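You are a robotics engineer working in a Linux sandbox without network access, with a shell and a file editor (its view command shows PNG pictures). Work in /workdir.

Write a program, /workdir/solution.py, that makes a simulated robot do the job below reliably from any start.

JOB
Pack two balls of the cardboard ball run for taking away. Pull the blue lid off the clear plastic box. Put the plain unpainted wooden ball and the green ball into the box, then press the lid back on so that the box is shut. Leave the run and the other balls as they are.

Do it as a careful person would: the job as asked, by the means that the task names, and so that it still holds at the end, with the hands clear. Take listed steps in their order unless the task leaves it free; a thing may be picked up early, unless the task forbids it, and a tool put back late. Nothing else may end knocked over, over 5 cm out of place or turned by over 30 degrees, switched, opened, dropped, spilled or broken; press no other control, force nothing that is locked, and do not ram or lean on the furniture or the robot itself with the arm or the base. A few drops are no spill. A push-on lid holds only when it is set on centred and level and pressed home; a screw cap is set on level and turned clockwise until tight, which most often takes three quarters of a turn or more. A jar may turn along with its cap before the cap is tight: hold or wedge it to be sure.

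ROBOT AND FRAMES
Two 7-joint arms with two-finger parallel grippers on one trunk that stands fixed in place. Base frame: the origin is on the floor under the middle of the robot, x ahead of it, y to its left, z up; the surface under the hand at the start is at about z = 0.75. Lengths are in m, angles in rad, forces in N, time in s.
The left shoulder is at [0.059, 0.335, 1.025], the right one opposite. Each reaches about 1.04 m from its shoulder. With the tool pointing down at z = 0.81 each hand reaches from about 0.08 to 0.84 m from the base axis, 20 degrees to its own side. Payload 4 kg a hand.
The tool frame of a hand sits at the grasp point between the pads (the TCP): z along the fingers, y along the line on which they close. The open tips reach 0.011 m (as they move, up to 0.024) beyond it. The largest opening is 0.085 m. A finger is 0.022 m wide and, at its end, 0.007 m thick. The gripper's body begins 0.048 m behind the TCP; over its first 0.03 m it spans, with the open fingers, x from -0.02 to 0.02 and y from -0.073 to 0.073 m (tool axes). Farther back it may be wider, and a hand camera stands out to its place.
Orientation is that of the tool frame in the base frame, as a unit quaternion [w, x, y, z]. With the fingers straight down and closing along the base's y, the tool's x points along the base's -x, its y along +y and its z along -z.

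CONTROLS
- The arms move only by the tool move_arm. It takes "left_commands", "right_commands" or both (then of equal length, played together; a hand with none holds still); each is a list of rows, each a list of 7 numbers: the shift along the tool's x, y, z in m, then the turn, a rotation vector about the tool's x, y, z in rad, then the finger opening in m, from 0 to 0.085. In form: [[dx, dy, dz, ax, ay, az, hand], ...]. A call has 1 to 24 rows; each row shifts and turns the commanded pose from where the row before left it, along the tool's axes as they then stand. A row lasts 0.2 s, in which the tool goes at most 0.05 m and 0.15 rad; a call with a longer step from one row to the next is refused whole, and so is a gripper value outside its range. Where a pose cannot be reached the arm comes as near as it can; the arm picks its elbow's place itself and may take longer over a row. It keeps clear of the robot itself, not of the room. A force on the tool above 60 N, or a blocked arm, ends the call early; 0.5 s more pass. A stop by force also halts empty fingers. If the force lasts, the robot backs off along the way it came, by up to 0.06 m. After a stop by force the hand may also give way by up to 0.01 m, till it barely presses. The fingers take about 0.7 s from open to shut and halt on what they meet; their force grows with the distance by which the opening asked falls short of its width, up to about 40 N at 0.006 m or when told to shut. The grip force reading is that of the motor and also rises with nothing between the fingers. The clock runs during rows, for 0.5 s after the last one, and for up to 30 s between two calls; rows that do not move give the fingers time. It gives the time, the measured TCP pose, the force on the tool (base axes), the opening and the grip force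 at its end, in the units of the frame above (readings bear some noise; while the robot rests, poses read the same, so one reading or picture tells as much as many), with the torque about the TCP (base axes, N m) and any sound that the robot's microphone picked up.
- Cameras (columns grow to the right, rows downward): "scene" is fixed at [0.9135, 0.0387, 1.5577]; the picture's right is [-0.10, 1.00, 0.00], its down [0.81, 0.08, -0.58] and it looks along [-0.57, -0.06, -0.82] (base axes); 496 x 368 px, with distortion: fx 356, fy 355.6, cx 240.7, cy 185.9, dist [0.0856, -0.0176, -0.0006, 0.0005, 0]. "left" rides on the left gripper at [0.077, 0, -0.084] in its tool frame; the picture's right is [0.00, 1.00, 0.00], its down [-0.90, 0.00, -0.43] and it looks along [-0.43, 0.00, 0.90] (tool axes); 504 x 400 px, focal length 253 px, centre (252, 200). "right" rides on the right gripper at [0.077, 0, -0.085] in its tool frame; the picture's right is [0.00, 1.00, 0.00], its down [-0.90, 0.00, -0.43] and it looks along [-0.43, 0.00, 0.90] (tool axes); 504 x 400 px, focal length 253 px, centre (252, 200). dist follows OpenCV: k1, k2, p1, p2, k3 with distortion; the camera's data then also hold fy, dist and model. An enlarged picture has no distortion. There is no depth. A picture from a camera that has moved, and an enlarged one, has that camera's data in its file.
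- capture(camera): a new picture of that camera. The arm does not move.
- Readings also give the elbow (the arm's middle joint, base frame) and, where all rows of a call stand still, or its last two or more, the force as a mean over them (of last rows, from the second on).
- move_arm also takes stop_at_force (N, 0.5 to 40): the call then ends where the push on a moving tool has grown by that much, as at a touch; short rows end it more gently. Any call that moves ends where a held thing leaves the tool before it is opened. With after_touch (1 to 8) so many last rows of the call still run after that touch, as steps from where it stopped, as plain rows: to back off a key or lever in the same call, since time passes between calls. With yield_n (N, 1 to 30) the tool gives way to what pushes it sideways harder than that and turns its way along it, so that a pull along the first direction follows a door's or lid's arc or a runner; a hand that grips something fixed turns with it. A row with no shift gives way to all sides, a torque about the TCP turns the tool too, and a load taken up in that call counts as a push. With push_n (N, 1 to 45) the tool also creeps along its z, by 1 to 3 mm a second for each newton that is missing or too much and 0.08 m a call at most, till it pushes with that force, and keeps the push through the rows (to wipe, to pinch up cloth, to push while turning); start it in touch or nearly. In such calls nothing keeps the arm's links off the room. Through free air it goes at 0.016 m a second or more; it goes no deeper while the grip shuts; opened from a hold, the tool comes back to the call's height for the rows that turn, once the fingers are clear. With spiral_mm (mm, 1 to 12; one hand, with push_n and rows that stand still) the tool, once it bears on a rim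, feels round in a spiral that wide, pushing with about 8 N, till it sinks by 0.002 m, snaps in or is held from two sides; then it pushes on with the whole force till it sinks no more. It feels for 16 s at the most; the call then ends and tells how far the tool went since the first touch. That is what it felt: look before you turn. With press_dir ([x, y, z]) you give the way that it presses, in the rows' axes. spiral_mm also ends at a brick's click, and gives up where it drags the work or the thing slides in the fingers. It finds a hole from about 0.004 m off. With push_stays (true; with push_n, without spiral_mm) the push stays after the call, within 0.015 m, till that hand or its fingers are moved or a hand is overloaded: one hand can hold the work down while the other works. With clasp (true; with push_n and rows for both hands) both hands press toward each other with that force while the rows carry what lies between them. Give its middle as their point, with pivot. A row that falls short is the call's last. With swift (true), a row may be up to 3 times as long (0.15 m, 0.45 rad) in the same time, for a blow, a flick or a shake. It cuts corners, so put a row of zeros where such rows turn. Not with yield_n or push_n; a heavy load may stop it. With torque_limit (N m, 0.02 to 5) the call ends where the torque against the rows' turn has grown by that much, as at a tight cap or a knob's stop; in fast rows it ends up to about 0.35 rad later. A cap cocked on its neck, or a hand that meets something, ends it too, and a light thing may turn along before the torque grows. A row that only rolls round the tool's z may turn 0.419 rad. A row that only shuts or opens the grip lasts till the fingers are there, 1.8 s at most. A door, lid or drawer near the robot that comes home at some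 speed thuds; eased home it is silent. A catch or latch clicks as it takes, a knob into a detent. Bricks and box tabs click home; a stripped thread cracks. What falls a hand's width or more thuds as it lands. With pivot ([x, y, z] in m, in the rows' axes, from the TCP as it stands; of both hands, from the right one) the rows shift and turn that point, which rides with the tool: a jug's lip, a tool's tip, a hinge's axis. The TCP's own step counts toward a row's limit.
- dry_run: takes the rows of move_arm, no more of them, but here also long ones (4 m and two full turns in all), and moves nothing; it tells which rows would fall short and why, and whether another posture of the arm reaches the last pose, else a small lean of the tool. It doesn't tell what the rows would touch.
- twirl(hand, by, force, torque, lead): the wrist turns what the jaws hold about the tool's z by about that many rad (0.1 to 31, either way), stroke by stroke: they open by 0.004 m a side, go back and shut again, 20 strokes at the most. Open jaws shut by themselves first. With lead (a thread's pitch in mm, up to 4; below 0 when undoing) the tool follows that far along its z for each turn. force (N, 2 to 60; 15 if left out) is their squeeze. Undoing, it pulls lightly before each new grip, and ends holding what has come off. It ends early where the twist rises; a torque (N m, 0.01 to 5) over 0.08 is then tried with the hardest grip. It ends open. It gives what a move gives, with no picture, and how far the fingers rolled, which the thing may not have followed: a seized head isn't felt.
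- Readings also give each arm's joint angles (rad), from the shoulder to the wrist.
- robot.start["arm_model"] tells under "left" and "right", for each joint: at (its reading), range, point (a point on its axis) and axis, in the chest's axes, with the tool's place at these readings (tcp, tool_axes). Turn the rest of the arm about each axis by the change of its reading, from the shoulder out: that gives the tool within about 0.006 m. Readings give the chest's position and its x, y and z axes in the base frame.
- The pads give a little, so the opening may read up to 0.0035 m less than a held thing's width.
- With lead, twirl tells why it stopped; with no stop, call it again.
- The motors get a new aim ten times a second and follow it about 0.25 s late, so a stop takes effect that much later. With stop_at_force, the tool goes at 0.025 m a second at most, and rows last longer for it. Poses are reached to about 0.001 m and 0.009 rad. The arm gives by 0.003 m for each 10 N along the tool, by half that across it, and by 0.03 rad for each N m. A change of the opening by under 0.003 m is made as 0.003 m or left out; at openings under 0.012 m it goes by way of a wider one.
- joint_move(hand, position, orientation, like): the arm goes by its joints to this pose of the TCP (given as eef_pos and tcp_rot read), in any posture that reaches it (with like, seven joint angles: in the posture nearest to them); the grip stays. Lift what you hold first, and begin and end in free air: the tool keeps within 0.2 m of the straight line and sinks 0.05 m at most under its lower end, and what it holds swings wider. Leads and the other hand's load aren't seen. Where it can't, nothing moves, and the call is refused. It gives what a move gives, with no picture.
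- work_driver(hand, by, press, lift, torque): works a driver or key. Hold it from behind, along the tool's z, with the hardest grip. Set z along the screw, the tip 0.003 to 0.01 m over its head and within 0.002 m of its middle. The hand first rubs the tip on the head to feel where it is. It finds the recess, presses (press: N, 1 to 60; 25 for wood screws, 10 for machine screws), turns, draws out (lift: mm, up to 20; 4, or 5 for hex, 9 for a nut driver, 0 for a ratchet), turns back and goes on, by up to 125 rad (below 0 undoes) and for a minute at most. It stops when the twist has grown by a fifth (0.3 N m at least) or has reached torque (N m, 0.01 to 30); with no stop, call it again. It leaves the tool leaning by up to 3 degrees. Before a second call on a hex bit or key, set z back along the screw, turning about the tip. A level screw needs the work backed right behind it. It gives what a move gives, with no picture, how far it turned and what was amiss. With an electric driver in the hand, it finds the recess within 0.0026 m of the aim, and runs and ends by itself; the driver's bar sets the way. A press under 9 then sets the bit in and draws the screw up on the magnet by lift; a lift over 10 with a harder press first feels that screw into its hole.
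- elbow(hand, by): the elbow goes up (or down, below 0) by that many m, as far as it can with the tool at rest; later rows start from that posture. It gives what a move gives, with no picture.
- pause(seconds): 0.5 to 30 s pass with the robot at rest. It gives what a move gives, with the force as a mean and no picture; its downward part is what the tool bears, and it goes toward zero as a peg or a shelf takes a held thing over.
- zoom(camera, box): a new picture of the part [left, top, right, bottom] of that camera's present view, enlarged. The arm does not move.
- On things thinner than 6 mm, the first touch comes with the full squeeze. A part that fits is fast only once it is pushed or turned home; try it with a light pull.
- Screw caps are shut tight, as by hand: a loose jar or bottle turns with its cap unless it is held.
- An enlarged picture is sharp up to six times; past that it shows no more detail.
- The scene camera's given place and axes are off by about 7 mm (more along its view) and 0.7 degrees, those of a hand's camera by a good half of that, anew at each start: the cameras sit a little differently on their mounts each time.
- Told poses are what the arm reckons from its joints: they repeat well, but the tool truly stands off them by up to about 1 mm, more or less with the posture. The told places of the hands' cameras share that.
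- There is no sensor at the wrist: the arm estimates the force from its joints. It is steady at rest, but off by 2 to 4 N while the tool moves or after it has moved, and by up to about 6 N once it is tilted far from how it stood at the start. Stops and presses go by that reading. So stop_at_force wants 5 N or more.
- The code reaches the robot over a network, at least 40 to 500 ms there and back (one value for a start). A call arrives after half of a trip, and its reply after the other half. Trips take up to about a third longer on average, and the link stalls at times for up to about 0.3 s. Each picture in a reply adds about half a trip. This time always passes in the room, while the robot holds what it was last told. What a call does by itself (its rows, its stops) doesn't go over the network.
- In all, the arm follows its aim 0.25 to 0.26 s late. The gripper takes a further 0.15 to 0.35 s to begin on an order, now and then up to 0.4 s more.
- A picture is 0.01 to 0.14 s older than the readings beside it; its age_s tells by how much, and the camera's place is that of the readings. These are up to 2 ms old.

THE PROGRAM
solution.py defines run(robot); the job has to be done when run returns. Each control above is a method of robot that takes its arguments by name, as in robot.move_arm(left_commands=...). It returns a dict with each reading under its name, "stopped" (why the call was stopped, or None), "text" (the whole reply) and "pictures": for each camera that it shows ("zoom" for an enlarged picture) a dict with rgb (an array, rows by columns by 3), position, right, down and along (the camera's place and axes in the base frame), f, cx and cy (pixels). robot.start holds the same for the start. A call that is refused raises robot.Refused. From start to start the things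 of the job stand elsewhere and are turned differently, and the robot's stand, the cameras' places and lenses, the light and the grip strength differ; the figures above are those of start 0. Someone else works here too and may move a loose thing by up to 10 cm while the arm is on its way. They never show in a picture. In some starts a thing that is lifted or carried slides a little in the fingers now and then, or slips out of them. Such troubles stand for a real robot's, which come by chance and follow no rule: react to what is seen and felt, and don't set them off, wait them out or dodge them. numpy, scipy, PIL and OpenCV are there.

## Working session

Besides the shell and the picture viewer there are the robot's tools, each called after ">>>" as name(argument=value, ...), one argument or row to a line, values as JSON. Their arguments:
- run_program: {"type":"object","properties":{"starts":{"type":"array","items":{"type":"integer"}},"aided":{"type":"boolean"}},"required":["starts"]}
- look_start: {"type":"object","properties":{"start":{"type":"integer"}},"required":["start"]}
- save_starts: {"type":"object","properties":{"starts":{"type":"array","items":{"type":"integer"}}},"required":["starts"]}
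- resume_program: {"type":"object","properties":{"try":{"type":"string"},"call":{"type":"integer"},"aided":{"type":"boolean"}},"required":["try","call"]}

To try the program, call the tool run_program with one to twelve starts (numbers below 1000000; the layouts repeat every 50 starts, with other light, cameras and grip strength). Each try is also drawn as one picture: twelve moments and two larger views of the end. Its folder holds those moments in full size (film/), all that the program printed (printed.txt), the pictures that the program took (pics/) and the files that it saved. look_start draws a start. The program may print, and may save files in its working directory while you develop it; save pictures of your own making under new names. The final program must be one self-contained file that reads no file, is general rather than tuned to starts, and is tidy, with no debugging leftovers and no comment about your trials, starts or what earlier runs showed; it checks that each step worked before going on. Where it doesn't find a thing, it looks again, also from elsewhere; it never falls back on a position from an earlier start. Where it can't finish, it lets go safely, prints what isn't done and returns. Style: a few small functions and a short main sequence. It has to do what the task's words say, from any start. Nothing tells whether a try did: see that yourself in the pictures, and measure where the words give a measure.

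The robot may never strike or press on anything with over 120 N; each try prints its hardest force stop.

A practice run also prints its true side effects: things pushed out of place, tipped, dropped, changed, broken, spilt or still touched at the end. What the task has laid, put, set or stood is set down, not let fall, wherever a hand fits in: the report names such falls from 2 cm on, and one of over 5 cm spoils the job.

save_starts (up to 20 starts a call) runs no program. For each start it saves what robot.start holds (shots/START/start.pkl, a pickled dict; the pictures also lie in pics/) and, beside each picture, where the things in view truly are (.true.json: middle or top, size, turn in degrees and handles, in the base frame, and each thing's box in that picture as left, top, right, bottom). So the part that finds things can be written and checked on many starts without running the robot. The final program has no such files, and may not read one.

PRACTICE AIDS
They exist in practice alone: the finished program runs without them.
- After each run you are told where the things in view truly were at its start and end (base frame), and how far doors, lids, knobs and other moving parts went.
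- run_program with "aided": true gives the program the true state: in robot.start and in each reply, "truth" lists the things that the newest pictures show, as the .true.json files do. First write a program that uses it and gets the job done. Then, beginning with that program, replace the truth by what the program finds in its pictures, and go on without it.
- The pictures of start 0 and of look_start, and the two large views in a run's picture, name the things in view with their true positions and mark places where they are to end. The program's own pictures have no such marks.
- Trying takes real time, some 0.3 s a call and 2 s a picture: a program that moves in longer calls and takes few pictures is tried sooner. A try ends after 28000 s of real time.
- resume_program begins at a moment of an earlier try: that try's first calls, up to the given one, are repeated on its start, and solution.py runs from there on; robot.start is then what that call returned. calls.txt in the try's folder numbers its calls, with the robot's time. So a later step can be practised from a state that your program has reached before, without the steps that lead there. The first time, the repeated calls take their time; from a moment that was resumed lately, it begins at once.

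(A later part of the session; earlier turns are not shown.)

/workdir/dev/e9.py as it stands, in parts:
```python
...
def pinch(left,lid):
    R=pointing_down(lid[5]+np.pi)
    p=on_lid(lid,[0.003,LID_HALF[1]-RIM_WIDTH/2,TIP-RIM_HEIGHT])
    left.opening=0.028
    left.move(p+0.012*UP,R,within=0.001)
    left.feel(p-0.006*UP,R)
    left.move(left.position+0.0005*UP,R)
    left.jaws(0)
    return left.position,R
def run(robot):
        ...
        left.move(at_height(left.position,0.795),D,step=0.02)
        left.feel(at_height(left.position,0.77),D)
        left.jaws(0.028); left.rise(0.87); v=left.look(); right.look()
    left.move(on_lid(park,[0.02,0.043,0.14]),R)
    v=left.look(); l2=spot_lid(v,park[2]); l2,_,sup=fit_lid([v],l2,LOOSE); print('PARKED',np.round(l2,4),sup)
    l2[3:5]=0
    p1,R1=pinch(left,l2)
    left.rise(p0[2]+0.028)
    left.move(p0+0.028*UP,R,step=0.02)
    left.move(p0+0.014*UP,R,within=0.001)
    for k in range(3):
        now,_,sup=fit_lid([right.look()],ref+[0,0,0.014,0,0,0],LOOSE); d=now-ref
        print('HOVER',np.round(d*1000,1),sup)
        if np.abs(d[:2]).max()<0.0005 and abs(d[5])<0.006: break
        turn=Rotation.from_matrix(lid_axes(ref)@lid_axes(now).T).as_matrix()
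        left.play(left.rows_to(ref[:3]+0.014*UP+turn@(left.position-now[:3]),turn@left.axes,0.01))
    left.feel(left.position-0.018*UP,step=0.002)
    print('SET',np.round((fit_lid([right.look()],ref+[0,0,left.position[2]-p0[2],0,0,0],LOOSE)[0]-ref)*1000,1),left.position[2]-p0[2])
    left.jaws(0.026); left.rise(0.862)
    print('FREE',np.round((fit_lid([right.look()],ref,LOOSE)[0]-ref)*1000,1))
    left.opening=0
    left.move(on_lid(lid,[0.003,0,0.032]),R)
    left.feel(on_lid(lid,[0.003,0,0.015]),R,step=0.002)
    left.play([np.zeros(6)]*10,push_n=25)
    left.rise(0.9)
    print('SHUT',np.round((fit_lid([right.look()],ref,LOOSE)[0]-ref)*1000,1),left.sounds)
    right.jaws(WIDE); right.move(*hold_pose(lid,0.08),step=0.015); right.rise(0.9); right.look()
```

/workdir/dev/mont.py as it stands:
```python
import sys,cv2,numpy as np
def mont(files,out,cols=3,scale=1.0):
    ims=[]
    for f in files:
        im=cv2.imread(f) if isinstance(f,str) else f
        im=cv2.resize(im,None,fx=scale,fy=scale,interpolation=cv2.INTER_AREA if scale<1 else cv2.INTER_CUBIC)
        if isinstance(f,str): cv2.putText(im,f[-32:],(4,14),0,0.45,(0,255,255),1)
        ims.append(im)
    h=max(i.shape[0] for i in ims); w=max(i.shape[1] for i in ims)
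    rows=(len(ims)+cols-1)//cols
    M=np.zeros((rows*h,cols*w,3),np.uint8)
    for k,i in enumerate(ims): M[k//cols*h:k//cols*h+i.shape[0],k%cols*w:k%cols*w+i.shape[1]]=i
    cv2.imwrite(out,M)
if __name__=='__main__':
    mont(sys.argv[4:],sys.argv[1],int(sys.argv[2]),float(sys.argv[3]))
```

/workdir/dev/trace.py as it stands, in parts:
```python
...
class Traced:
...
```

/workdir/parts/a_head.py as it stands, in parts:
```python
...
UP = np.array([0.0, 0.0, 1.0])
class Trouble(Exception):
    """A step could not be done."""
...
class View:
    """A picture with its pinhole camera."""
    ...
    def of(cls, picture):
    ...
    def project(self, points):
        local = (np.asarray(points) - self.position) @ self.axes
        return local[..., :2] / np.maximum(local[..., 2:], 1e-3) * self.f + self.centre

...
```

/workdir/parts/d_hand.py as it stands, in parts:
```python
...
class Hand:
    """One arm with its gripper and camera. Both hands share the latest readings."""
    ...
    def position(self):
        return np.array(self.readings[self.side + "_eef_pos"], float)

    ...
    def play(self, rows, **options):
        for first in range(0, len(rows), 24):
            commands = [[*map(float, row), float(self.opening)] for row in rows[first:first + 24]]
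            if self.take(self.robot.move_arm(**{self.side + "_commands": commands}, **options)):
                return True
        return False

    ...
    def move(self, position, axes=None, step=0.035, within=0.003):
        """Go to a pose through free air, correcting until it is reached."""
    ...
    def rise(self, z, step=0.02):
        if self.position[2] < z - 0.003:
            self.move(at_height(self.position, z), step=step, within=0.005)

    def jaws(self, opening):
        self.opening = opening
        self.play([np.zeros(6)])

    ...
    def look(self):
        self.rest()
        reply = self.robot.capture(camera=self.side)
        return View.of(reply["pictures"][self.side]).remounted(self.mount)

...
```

>>> run_program(
  starts=[21],
  aided=true,
)

```text
start 21: the program ran to its end; ended at 150 s after 130 calls; force stops 0; side effects: none; picture: runs/012_start21/film.png
truly, at the start (base frame, m): stock box middle [0.5, -0.1, 0.78], turned -90.0 degrees; wooden ball middle [0.774, 0.007, 0.778], turned -90.0 degrees; green ball middle [0.691, -0.043, 0.759], turned 29.0 degrees; lid middle [0.5, -0.1, 0.809], turned -90.0 degrees; space key middle [0.675, 0.304, 0.854], slid to -0.0 (shut 0.0, open 0.002); fn key middle [0.627, 0.373, 0.854], slid to -0.0 (shut 0.0, open 0.002); left arrow key middle [0.711, 0.253, 0.854], slid to -0.0 (shut 0.0, open 0.002); ctrl key middle [0.615, 0.39, 0.854], slid to -0.0 (shut 0.0, open 0.002); up arrow key middle [0.723, 0.236, 0.854], slid to -0.0 (shut 0.0, open 0.002); B key middle [0.692, 0.319, 0.854], slid to -0.0 (shut 0.0, open 0.002); N key middle [0.702, 0.306, 0.854], slid to -0.0 (shut 0.0, open 0.002); down arrow key middle [0.735, 0.219, 0.854], slid to -0.0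 (shut 0.0, open 0.002); M key middle [0.711, 0.292, 0.854], slid to -0.0 (shut 0.0, open 0.002); comma key middle [0.721, 0.278, 0.854], slid to -0.0 (shut 0.0, open 0.002); carrying handle middle [0.677, 0.242, 0.793], turned to 0.0 degrees (shut 0.0, open 90.0); right arrow key middle [0.746, 0.202, 0.854], slid to -0.0 (shut 0.0, open 0.002)
truly, at the end (base frame, m): stock box middle [0.501, -0.099, 0.78], turned -90.0 degrees; wooden ball middle [0.501, -0.072, 0.763], turned -87.0 degrees; green ball middle [0.497, -0.109, 0.763], turned 62.0 degrees; lid middle [0.372, -0.06, 0.768], turned -89.0 degrees; craft stick middle [0.545, -0.5, 0.751], turned -78.0 degrees; cardboard ball run middle [0.858, -0.22, 0.855], turned -90.0 degrees; right arrow key middle [0.746, 0.202, 0.854], slid to -0.0 (shut 0.0, open 0.002); down arrow key middle [0.735, 0.219, 0.854], slid to -0.0 (shut 0.0, open 0.002); carrying handle middle [0.677, 0.242, 0.793], turned to 0.0 degrees (shut 0.0, open 90.0); blue ball middle [0.608, -0.595, 0.769], turned 90.0 degrees; up arrow key middle [0.723, 0.236, 0.854], slid to -0.0 (shut 0.0, open 0.002); ball dish middle [0.595, -0.6, 0.768], turned -90.0 degrees; yellow ball middle [0.582, -0.606, 0.769], turned -90.0 degrees; right shift key middle [0.758, 0.225, 0.854], slid to -0.0 (shut 0.0, open 0.002); red ball middle [0.6, -0.613, 0.769], turned 90.0 degrees; slash key middle [0.74, 0.251, 0.854], slid to -0.0 (shut 0.0, open 0.002)
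truly, parts that move: space key slides from 0 (shut) to 2 (open) mm: -0 at the start, -0 to -0 on the way, -0 at the end; fn key slides from 0 (shut) to 2 (open) mm: -0 at the start, -0 to -0 on the way, -0 at the end; left arrow key slides from 0 (shut) to 2 (open) mm: -0 at the start, -0 to -0 on the way, -0 at the end; ctrl key slides from 0 (shut) to 2 (open) mm: -0 at the start, -0 to -0 on the way, -0 at the end; up arrow key slides from 0 (shut) to 2 (open) mm: -0 at the start, -0 to -0 on the way, -0 at the end; B key slides from 0 (shut) to 2 (open) mm: -0 at the start, -0 to -0 on the way, -0 at the end; N key slides from 0 (shut) to 2 (open) mm: -0 at the start, -0 to -0 on the way, -0 at the end; down arrow key slides from 0 (shut) to 2 (open) mm: -0 at the start, -0 to -0 on the way, -0 at the end
.499, -0.111, 0.854] 59.0 8
  #90 PIC left left
  #91 t=103.1 l [0.4999, -0.1112, 0.7942] F=[0, 0, -2] w=0.0188   
  #92 t=105.4 l [0.5005, -0.1109, 0.7796] F=[1, 1, 0] w=0.0188 {'stop_at_force': 6} row 9 (left hand): the force on the tool changed by as much as was asked; the c 
  #93 t=106.5 l [0.4998, -0.1116, 0.7796] F=[1, 0, 0] w=0.0281   
  #94 t=108.1 l [0.5001, -0.1114, 0.87] F=[0, -1, -2] w=0.0281   
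      TRUE green ball [0.499, -0.111, 0.763] 60.0 8
  #96 PIC left left
  #98 PIC right right
  #99 t=113.8 l [0.3311, -0.0417, 0.9165] F=[0, -1, -1] w=0.0281   
  #101 PIC left left
PARKED [ 0.3756 -0.0612  0.7765  0.0054 -0.0053  1.5935] 0.99375
  #102 t=116.6 l [0.3329, -0.059, 0.8077] F=[0, 0, -2] w=0.0281   
  #103 t=118.6 l [0.3332, -0.0589, 0.7966] F=[0, 0, -1] w=0.0281 {'stop_at_force': 6} row 6 (left hand): the force on the tool changed by as much as was asked; the c 
  #104 t=119.3 l [0.3332, -0.0589, 0.7967] F=[0, -1, -2] w=0.0281   
  #105 t=120.7 l [0.3332, -0.0589, 0.7968] F=[0, -1, -2] w=0.0000   
  #106 t=122.1 l [0.3322, -0.0594, 0.8665] F=[2, 0, 0] w=0.0000   
  #107 t=124.0 l [0.4577, -0.0968, 0.8646] F=[1, -1, -1] w=0.0000   
  #108 t=124.9 l [0.4579, -0.0976, 0.8532] F=[2, 2, -2] w=0.0000   
  #109 t=125.7 l [0.4573, -0.097, 0.8518] F=[2, 1, 0] w=0.0000   
      TRUE lid [0.372, -0.06, 0.768] -89.0 0
  #111 PIC right right
HOVER [ 0. -0. 14.  0.  0.  0.] 0.0
  #112 t=129.4 l [0.4573, -0.0972, 0.8344] F=[1, 1, 0] w=0.0000 {'stop_at_force': 6}  
  #114 PIC right right
SET [ 0.   0.  -3.8  0.   0.   0. ] -0.0037999999999999146
  #115 t=131.8 l [0.4574, -0.0972, 0.8333] F=[1, 0, 1] w=0.0261   
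  #116 t=132.7 l [0.4574, -0.0971, 0.8628] F=[0, 0, -2] w=0.0261   
  #118 PIC right right
FREE [  5.5   8.4   7.2  36.6 346.9  -5.6]
  #119 t=134.9 l [0.5004, -0.0972, 0.8499] F=[1, -3, 0] w=0.0000   
  #120 t=137.2 l [0.4999, -0.0966, 0.832] F=[0, 0, -1] w=0.0000 {'stop_at_force': 6}  
  #121 t=139.8 l [0.5072, -0.0992, 0.795] F=[2, 2, 24] w=0.0000 {'push_n': 25}  
  #122 t=141.6 l [0.5016, -0.098, 0.8826] F=[1, 1, -1] w=0.0000   
  #123 t=142.3 l [0.507, -0.0996, 0.8996] F=[1, 1, -1] w=0.0000   
      TRUE green ball [0.496, -0.109, 0.763] 62.0 16
  #125 PIC right right
SHUT [ -0.5   2.1   8.6  27.9 357.9 -15.6] heard: pop
  #126 t=144.7 r [0.5013, -0.1518, 0.7722] F=[1, 0, 2] w=0.0851   
  #127 t=146.4 r [0.5009, -0.2318, 0.7719] F=[0, 1, 2] w=0.0851   
  #128 t=148.4 r [0.5008, -0.2312, 0.9003] F=[1, 0, 1] w=0.0851   
  #130 PIC right right
```

```bash
cd /workdir; d=$(ls -d runs/* | tail -1); grep -v PIC $d/printed.txt | cut -c1-130 | sed -n '/LIFTED/,$p'
```

```text
LIFTED [-0.0019  0.0009  0.027  -0.0109 -0.0002  0.0155]
  #37 t=45.2 l [0.3316, -0.0576, 0.8671] F=[-2, 0, -2] w=0.0119   
  #38 t=46.5 l [0.3325, -0.0584, 0.8071] F=[1, 0, -1] w=0.0119   
  #39 t=48.4 l [0.3326, -0.0591, 0.7974] F=[1, 0, 0] w=0.0119 {'stop_at_force': 6} row 6 (left hand): the force on the tool change
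  #40 t=49.6 l [0.3326, -0.0591, 0.7974] F=[1, 0, 0] w=0.0277   
  #41 t=51.5 l [0.333, -0.0572, 0.9201] F=[0, 2, -1] w=0.0277   
      TRUE lid [0.376, -0.061, 0.768] -89.0 0
  #46 t=57.2 l [0.5198, -0.0705, 0.9474] F=[0, 1, -2] w=0.0277   
  #49 t=60.4 l [0.7245, 0.0292, 0.9563] F=[2, 1, 0] w=0.0337   
  #52 t=62.8 l [0.7516, 0.018, 0.8606] F=[2, 1, -1] w=0.0337   
TILT 16.99999999999999 [0.774 0.007 0.778]
  #56 t=65.0 l [0.7634, 0.0119, 0.8153] F=[-1, 2, 0] w=0.0337   
  #57 t=67.8 l [0.77, 0.0089, 0.7964] F=[2, -1, 0] w=0.0340 {'stop_at_force': 6} row 10 (left hand): the force on the tool changed
CORNER [0.76660396 0.0104579  0.77099764]
  #58 t=68.5 l [0.7694, 0.0098, 0.7974] F=[2, 0, -2] w=0.0337   
BALL in tool [ 0.00055717 -0.00062697  0.02011607]
  #59 t=69.9 l [0.7694, 0.0098, 0.7975] F=[1, -1, -1] w=0.0188   
  #60 t=71.2 l [0.7492, 0.0181, 0.8685] F=[1, 2, -2] w=0.0188   
      TRUE wooden ball [0.754, 0.016, 0.849] -94.0 60
  #63 t=75.4 l [0.4996, -0.0722, 0.8702] F=[0, 1, -2] w=0.0188   
      TRUE wooden ball [0.501, -0.072, 0.85] -88.0 58
  #66 t=77.9 l [0.4999, -0.0719, 0.7949] F=[1, 2, -2] w=0.0188   
  #67 t=79.6 l [0.5001, -0.0722, 0.7836] F=[0, -1, 0] w=0.0188 {'stop_at_force': 6} row 6 (left hand): the force on the tool chang
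  #68 t=80.8 l [0.5001, -0.0722, 0.7836] F=[0, -1, -1] w=0.0281   
  #69 t=82.3 l [0.5001, -0.0723, 0.8702] F=[0, 0, -3] w=0.0281   
      TRUE wooden ball [0.501, -0.072, 0.763] -88.0 58
  #74 t=86.4 l [0.6706, -0.03, 0.9428] F=[0, 1, -2] w=0.0340   
  #77 t=88.7 l [0.6824, -0.0385, 0.845] F=[0, 1, -2] w=0.0340   
TILT 7.000000000000024 [ 0.691 -0.043  0.759]
  #81 t=91.0 l [0.6874, -0.0405, 0.7984] F=[0, 0, -2] w=0.0340   
  #82 t=93.8 l [0.69, -0.0425, 0.7741] F=[-2, 2, 0] w=0.0340 {'stop_at_force': 6} row 10 (left hand): the force on the tool change
CORNER [ 0.68305652 -0.0383471   0.74973237]
  #83 t=94.6 l [0.6899, -0.042, 0.7754] F=[-2, 0, -2] w=0.0340   
BALL in tool [ 0.00055219 -0.00029358  0.01645536]
  #84 t=95.8 l [0.6899, -0.042, 0.7756] F=[-2, 0, -2] w=0.0188   
  #85 t=97.3 l [0.6818, -0.0376, 0.8499] F=[1, 0, -2] w=0.0188   
      TRUE green ball [0.683, -0.038, 0.834] 29.0 2
  #88 t=100.6 l [0.501, -0.1118, 0.8706] F=[1, 1, -1] w=0.0188   
      TRUE green ball [0.499, -0.111, 0.854] 59.0 8
  #91 t=103.1 l [0.4999, -0.1112, 0.7942] F=[0, 0, -2] w=0.0188   
  #92 t=105.4 l [0.5005, -0.1109, 0.7796] F=[1, 1, 0] w=0.0188 {'stop_at_force': 6} row 9 (left hand): the force on the tool chang
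  #93 t=106.5 l [0.4998, -0.1116, 0.7796] F=[1, 0, 0] w=0.0281   
  #94 t=108.1 l [0.5001, -0.1114, 0.87] F=[0, -1, -2] w=0.0281   
      TRUE green ball [0.499, -0.111, 0.763] 60.0 8
  #99 t=113.8 l [0.3311, -0.0417, 0.9165] F=[0, -1, -1] w=0.0281   
PARKED [ 0.3756 -0.0612  0.7765  0.0054 -0.0053  1.5935] 0.99375
  #102 t=116.6 l [0.3329, -0.059, 0.8077] F=[0, 0, -2] w=0.0281   
  #103 t=118.6 l [0.3332, -0.0589, 0.7966] F=[0, 0, -1] w=0.0281 {'stop_at_force': 6} row 6 (left hand): the force on the tool cha
  #104 t=119.3 l [0.3332, -0.0589, 0.7967] F=[0, -1, -2] w=0.0281   
  #105 t=120.7 l [0.3332, -0.0589, 0.7968] F=[0, -1, -2] w=0.0000   
  #106 t=122.1 l [0.3322, -0.0594, 0.8665] F=[2, 0, 0] w=0.0000   
  #107 t=124.0 l [0.4577, -0.0968, 0.8646] F=[1, -1, -1] w=0.0000   
  #108 t=124.9 l [0.4579, -0.0976, 0.8532] F=[2, 2, -2] w=0.0000   
  #109 t=125.7 l [0.4573, -0.097, 0.8518] F=[2, 1, 0] w=0.0000   
      TRUE lid [0.372, -0.06, 0.768] -89.0 0
HOVER [ 0. -0. 14.  0.  0.  0.] 0.0
  #112 t=129.4 l [0.4573, -0.0972, 0.8344] F=[1, 1, 0] w=0.0000 {'stop_at_force': 6}  
SET [ 0.   0.  -3.8  0.   0.   0. ] -0.0037999999999999146
  #115 t=131.8 l [0.4574, -0.0972, 0.8333] F=[1, 0, 1] w=0.0261   
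  #116 t=132.7 l [0.4574, -0.0971, 0.8628] F=[0, 0, -2] w=0.0261   
FREE [  5.5   8.4   7.2  36.6 346.9  -5.6]
  #119 t=134.9 l [0.5004, -0.0972, 0.8499] F=[1, -3, 0] w=0.0000   
  #120 t=137.2 l [0.4999, -0.0966, 0.832] F=[0, 0, -1] w=0.0000 {'stop_at_force': 6}  
  #121 t=139.8 l [0.5072, -0.0992, 0.795] F=[2, 2, 24] w=0.0000 {'push_n': 25}  
  #122 t=141.6 l [0.5016, -0.098, 0.8826] F=[1, 1, -1] w=0.0000   
  #123 t=142.3 l [0.507, -0.0996, 0.8996] F=[1, 1, -1] w=0.0000   
      TRUE green ball [0.496, -0.109, 0.763] 62.0 16
SHUT [ -0.5   2.1   8.6  27.9 357.9 -15.6] heard: pop
  #126 t=144.7 r [0.5013, -0.1518, 0.7722] F=[1, 0, 2] w=0.0851   
  #127 t=146.4 r [0.5009, -0.2318, 0.7719] F=[0, 1, 2] w=0.0851   
  #128 t=148.4 r [0.5008, -0.2312, 0.9003] F=[1, 0, 1] w=0.0851   
```

```bash
cd /workdir; sed -n 101,106p runs/012_start21/calls.txt; cat > dev/e10.py <<'E'
def zs(robot,sc,P,half=42):
    u,v=sc.project(np.array(P)); l=int(np.clip(u-half,0,496-2*half)); hv=int(half*.75); t=int(np.clip(v-hv,0,368-2*hv))
    robot.zoom(camera='scene',box=[l,t,l+2*half,t+2*hv])
def run(robot):
    robot=Traced(robot); T=robot.truth
    rd=dict(robot.start); left,right=Hand(robot,'left',rd),Hand(robot,'right',rd)
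    right.opening=0.06; left.opening=0.028
    sc=View.of(robot.capture(camera='scene')['pictures']['scene'])
    for w in (0.028,0.02,0.016,0.012,0.0):
        if w<0.028: left.jaws(w)
        zs(robot,sc,[0.36,-0.06,0.78]); left.look()
E
cat parts/a_head.py parts/b_lid.py parts/d_hand.py dev/trace.py dev/e10.py > solution.py
```

```text
101 114.9 s capture
102 116.6 s move_arm
103 118.6 s move_arm
104 119.3 s move_arm
105 120.7 s move_arm
106 122.1 s move_arm
```

>>> resume_program(
  try="012_start21",
  call=104,
  aided=true,
)

```text
start 21: the program ran to its end; ended at 130 s after 20 calls; force stops 0; side effects: stock box is still touched; stock box/cap is still touched; picture: runs/013_start21/film.png
truly, at the start (base frame, m): stock box middle [0.5, -0.1, 0.78], turned -90.0 degrees; wooden ball middle [0.774, 0.007, 0.778], turned -90.0 degrees; green ball middle [0.691, -0.043, 0.759], turned 29.0 degrees; lid middle [0.5, -0.1, 0.809], turned -90.0 degrees; space key middle [0.675, 0.304, 0.854], slid to -0.0 (shut 0.0, open 0.002); fn key middle [0.627, 0.373, 0.854], slid to -0.0 (shut 0.0, open 0.002); left arrow key middle [0.711, 0.253, 0.854], slid to -0.0 (shut 0.0, open 0.002); ctrl key middle [0.615, 0.39, 0.854], slid to -0.0 (shut 0.0, open 0.002); up arrow key middle [0.723, 0.236, 0.854], slid to -0.0 (shut 0.0, open 0.002); B key middle [0.692, 0.319, 0.854], slid to -0.0 (shut 0.0, open 0.002); N key middle [0.702, 0.306, 0.854], slid to -0.0 (shut 0.0, open 0.002); down arrow key middle [0.735, 0.219, 0.854], slid to -0.0 (shut 0.0, open 0.002); M key middle [0.711, 0.292, 0.854], slid to -0.0 (shut 0.0, open 0.002); comma key middle [0.721, 0.278, 0.854], slid to -0.0 (shut 0.0, open 0.002); carrying handle middle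 [0.677, 0.242, 0.793], turned to 0.0 degrees (shut 0.0, open 90.0); right arrow key middle [0.746, 0.202, 0.854], slid to -0.0 (shut 0.0, open 0.002)
truly, at the end (base frame, m): stock box middle [0.501, -0.099, 0.78], turned -90.0 degrees; wooden ball middle [0.501, -0.072, 0.763], turned -88.0 degrees; green ball middle [0.499, -0.111, 0.763], turned 60.0 degrees; lid middle [0.376, -0.061, 0.769], turned -89.0 degrees; craft stick middle [0.545, -0.5, 0.751], turned -78.0 degrees; cardboard ball run middle [0.858, -0.22, 0.855], turned -90.0 degrees; carrying handle middle [0.677, 0.242, 0.793], turned to 0.0 degrees (shut 0.0, open 90.0); right arrow key middle [0.746, 0.202, 0.854], slid to -0.0 (shut 0.0, open 0.002); down arrow key middle [0.735, 0.219, 0.854], slid to -0.0 (shut 0.0, open 0.002)
truly, parts that move: space key slides from 0 (shut) to 2 (open) mm: -0 at the start, -0 to -0 on the way, -0 at the end; fn key slides from 0 (shut) to 2 (open) mm: -0 at the start, -0 to -0 on the way, -0 at the end; left arrow key slides from 0 (shut) to 2 (open) mm: -0 at the start, -0 to -0 on the way, -0 at the end; ctrl key slides from 0 (shut) to 2 (open) mm: -0 at the start, -0 to -0 on the way, -0 at the end; up arrow key slides from 0 (shut) to 2 (open) mm: -0 at the start, -0 to -0 on the way, -0 at the end; B key slides from 0 (shut) to 2 (open) mm: -0 at the start, -0 to -0 on the way, -0 at the end; N key slides from 0 (shut) to 2 (open) mm: -0 at the start, -0 to -0 on the way, -0 at the end; down arrow key slides from 0 (shut) to 2 (open) mm: -0 at the start, -0 to -0 on the way, -0 at the end
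      TRUE stock box [0.501, -0.099, 0.78] -90.0 0
      TRUE wooden ball [0.501, -0.072, 0.763] -88.0 58
      TRUE green ball [0.499, -0.111, 0.763] 60.0 8
      TRUE lid [0.376, -0.061, 0.768] -89.0 0
  #1 PIC scene scene
  #2 PIC scene zoom
  #4 PIC left left
  #5 t=121.9 l [0.3334, -0.0589, 0.7968] F=[0, -1, -2] w=0.0201   
      TRUE lid [0.373, -0.061, 0.772] -89.0 9
  #6 PIC scene zoom
  #8 PIC left left
  #9 t=124.4 l [0.3335, -0.0589, 0.7969] F=[0, -1, -2] w=0.0158   
      TRUE lid [0.376, -0.061, 0.769] -89.0 2
  #10 PIC scene zoom
  #12 PIC left left
  #13 t=126.6 l [0.3331, -0.0588, 0.7972] F=[0, -1, -2] w=0.0119   
      TRUE lid [0.376, -0.061, 0.769] -89.0 0
  #14 PIC scene zoom
  #16 PIC left left
  #17 t=129.0 l [0.3329, -0.0588, 0.797] F=[0, -1, -2] w=0.0119   
      TRUE lid [0.376, -0.061, 0.769] -89.0 1
  #18 PIC scene zoom
  #20 PIC left left
```

```bash
cd /workdir; d=$(ls -d runs/* | tail -1); grep -v PIC $d/printed.txt | cut -c1-130; python3 dev/mont.py view/a.png 5 0.75 $(ls $d/pics/*zoom.png) $(ls $d/pics/*left.png | tail -5)
```

```text
      TRUE stock box [0.501, -0.099, 0.78] -90.0 0
      TRUE wooden ball [0.501, -0.072, 0.763] -88.0 58
      TRUE green ball [0.499, -0.111, 0.763] 60.0 8
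      TRUE lid [0.376, -0.061, 0.768] -89.0 0
  #5 t=121.9 l [0.3334, -0.0589, 0.7968] F=[0, -1, -2] w=0.0201   
      TRUE lid [0.373, -0.061, 0.772] -89.0 9
  #9 t=124.4 l [0.3335, -0.0589, 0.7969] F=[0, -1, -2] w=0.0158   
      TRUE lid [0.376, -0.061, 0.769] -89.0 2
  #13 t=126.6 l [0.3331, -0.0588, 0.7972] F=[0, -1, -2] w=0.0119   
      TRUE lid [0.376, -0.061, 0.769] -89.0 0
  #17 t=129.0 l [0.3329, -0.0588, 0.797] F=[0, -1, -2] w=0.0119   
      TRUE lid [0.376, -0.061, 0.769] -89.0 1
```

View /workdir/view/a.png

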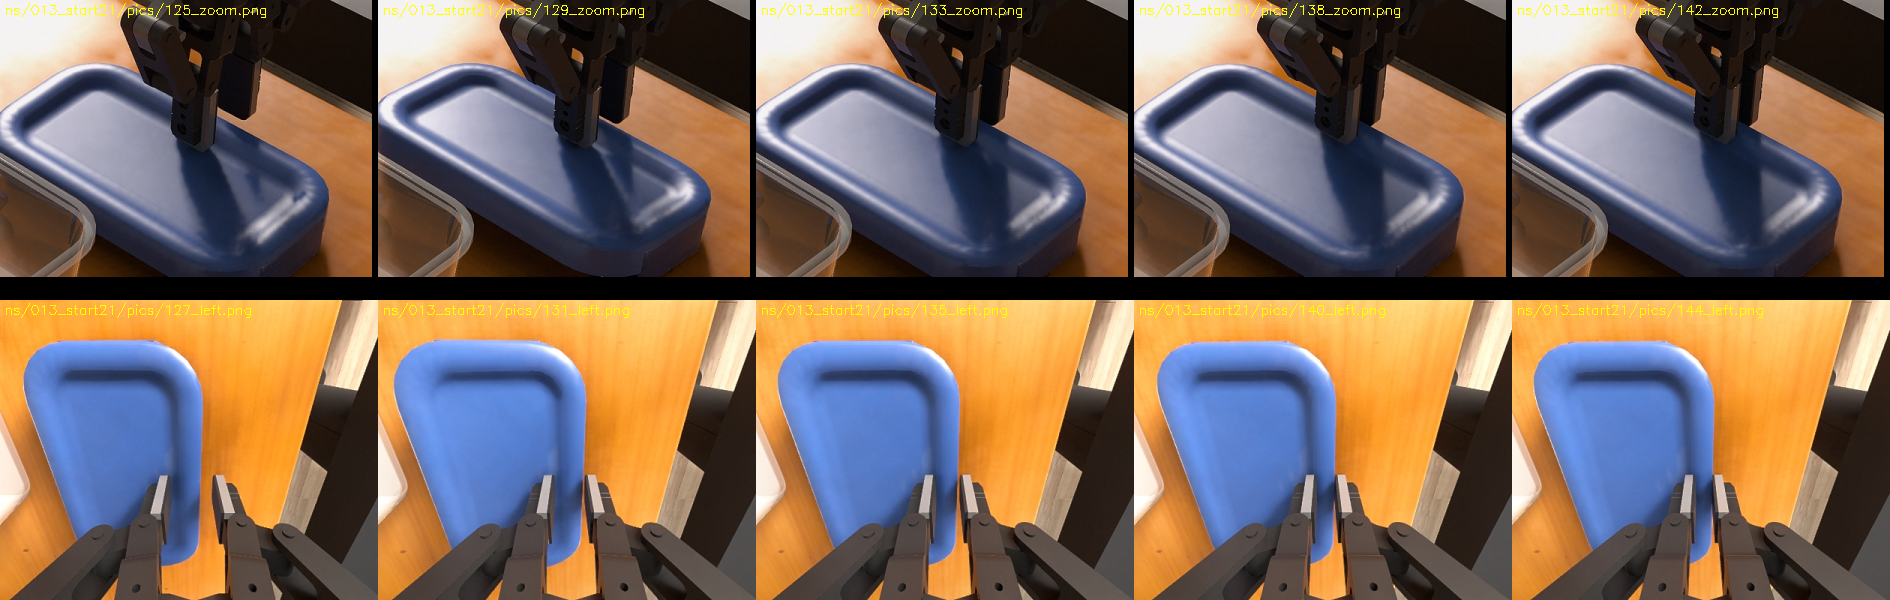

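```bash
cd /workdir; python3 - <<'E'
s=open('dev/e9.py').read()
s=s.replace("""    left.move(left.position+0.0005*UP,R)
    left.jaws(0)
""","""    z=left.position[2]+0.0012
    for k in range(3):
        left.play([np.array([0,0,left.position[2]-z,0,0,0])])
        if abs(left.position[2]-z)<0.0004: break
    left.jaws(0.016); left.jaws(0)
    if left.width<0.008: raise Trouble('no rim')
""")
s=s.replace("    left.move(p0+0.028*UP,R,step=0.02)\n","    left.move(p0+0.028*UP,R,step=0.02)\n    if left.width<0.008: raise Trouble('lost')\n")
s=s.replace("def run(robot):\n","def run(robot):\n    try: job(robot)\n    except Trouble as e: print('TROUBLE',e)\ndef job(robot):\n")
s=s.replace("    left.jaws(0.026); left.rise(0.862)\n","    if left.position[2]-p0[2]>0.004:\n        left.play([np.zeros(6)]*3,push_n=10,spiral_mm=3); print('SPIRAL',left.position[2]-p0[2])\n    left.jaws(0.026); left.rise(0.862)\n")
open('dev/e9.py','w').write(s)
E
cat parts/a_head.py parts/b_lid.py parts/d_hand.py dev/trace.py dev/e9.py > solution.py
```

```text
(no output)
```

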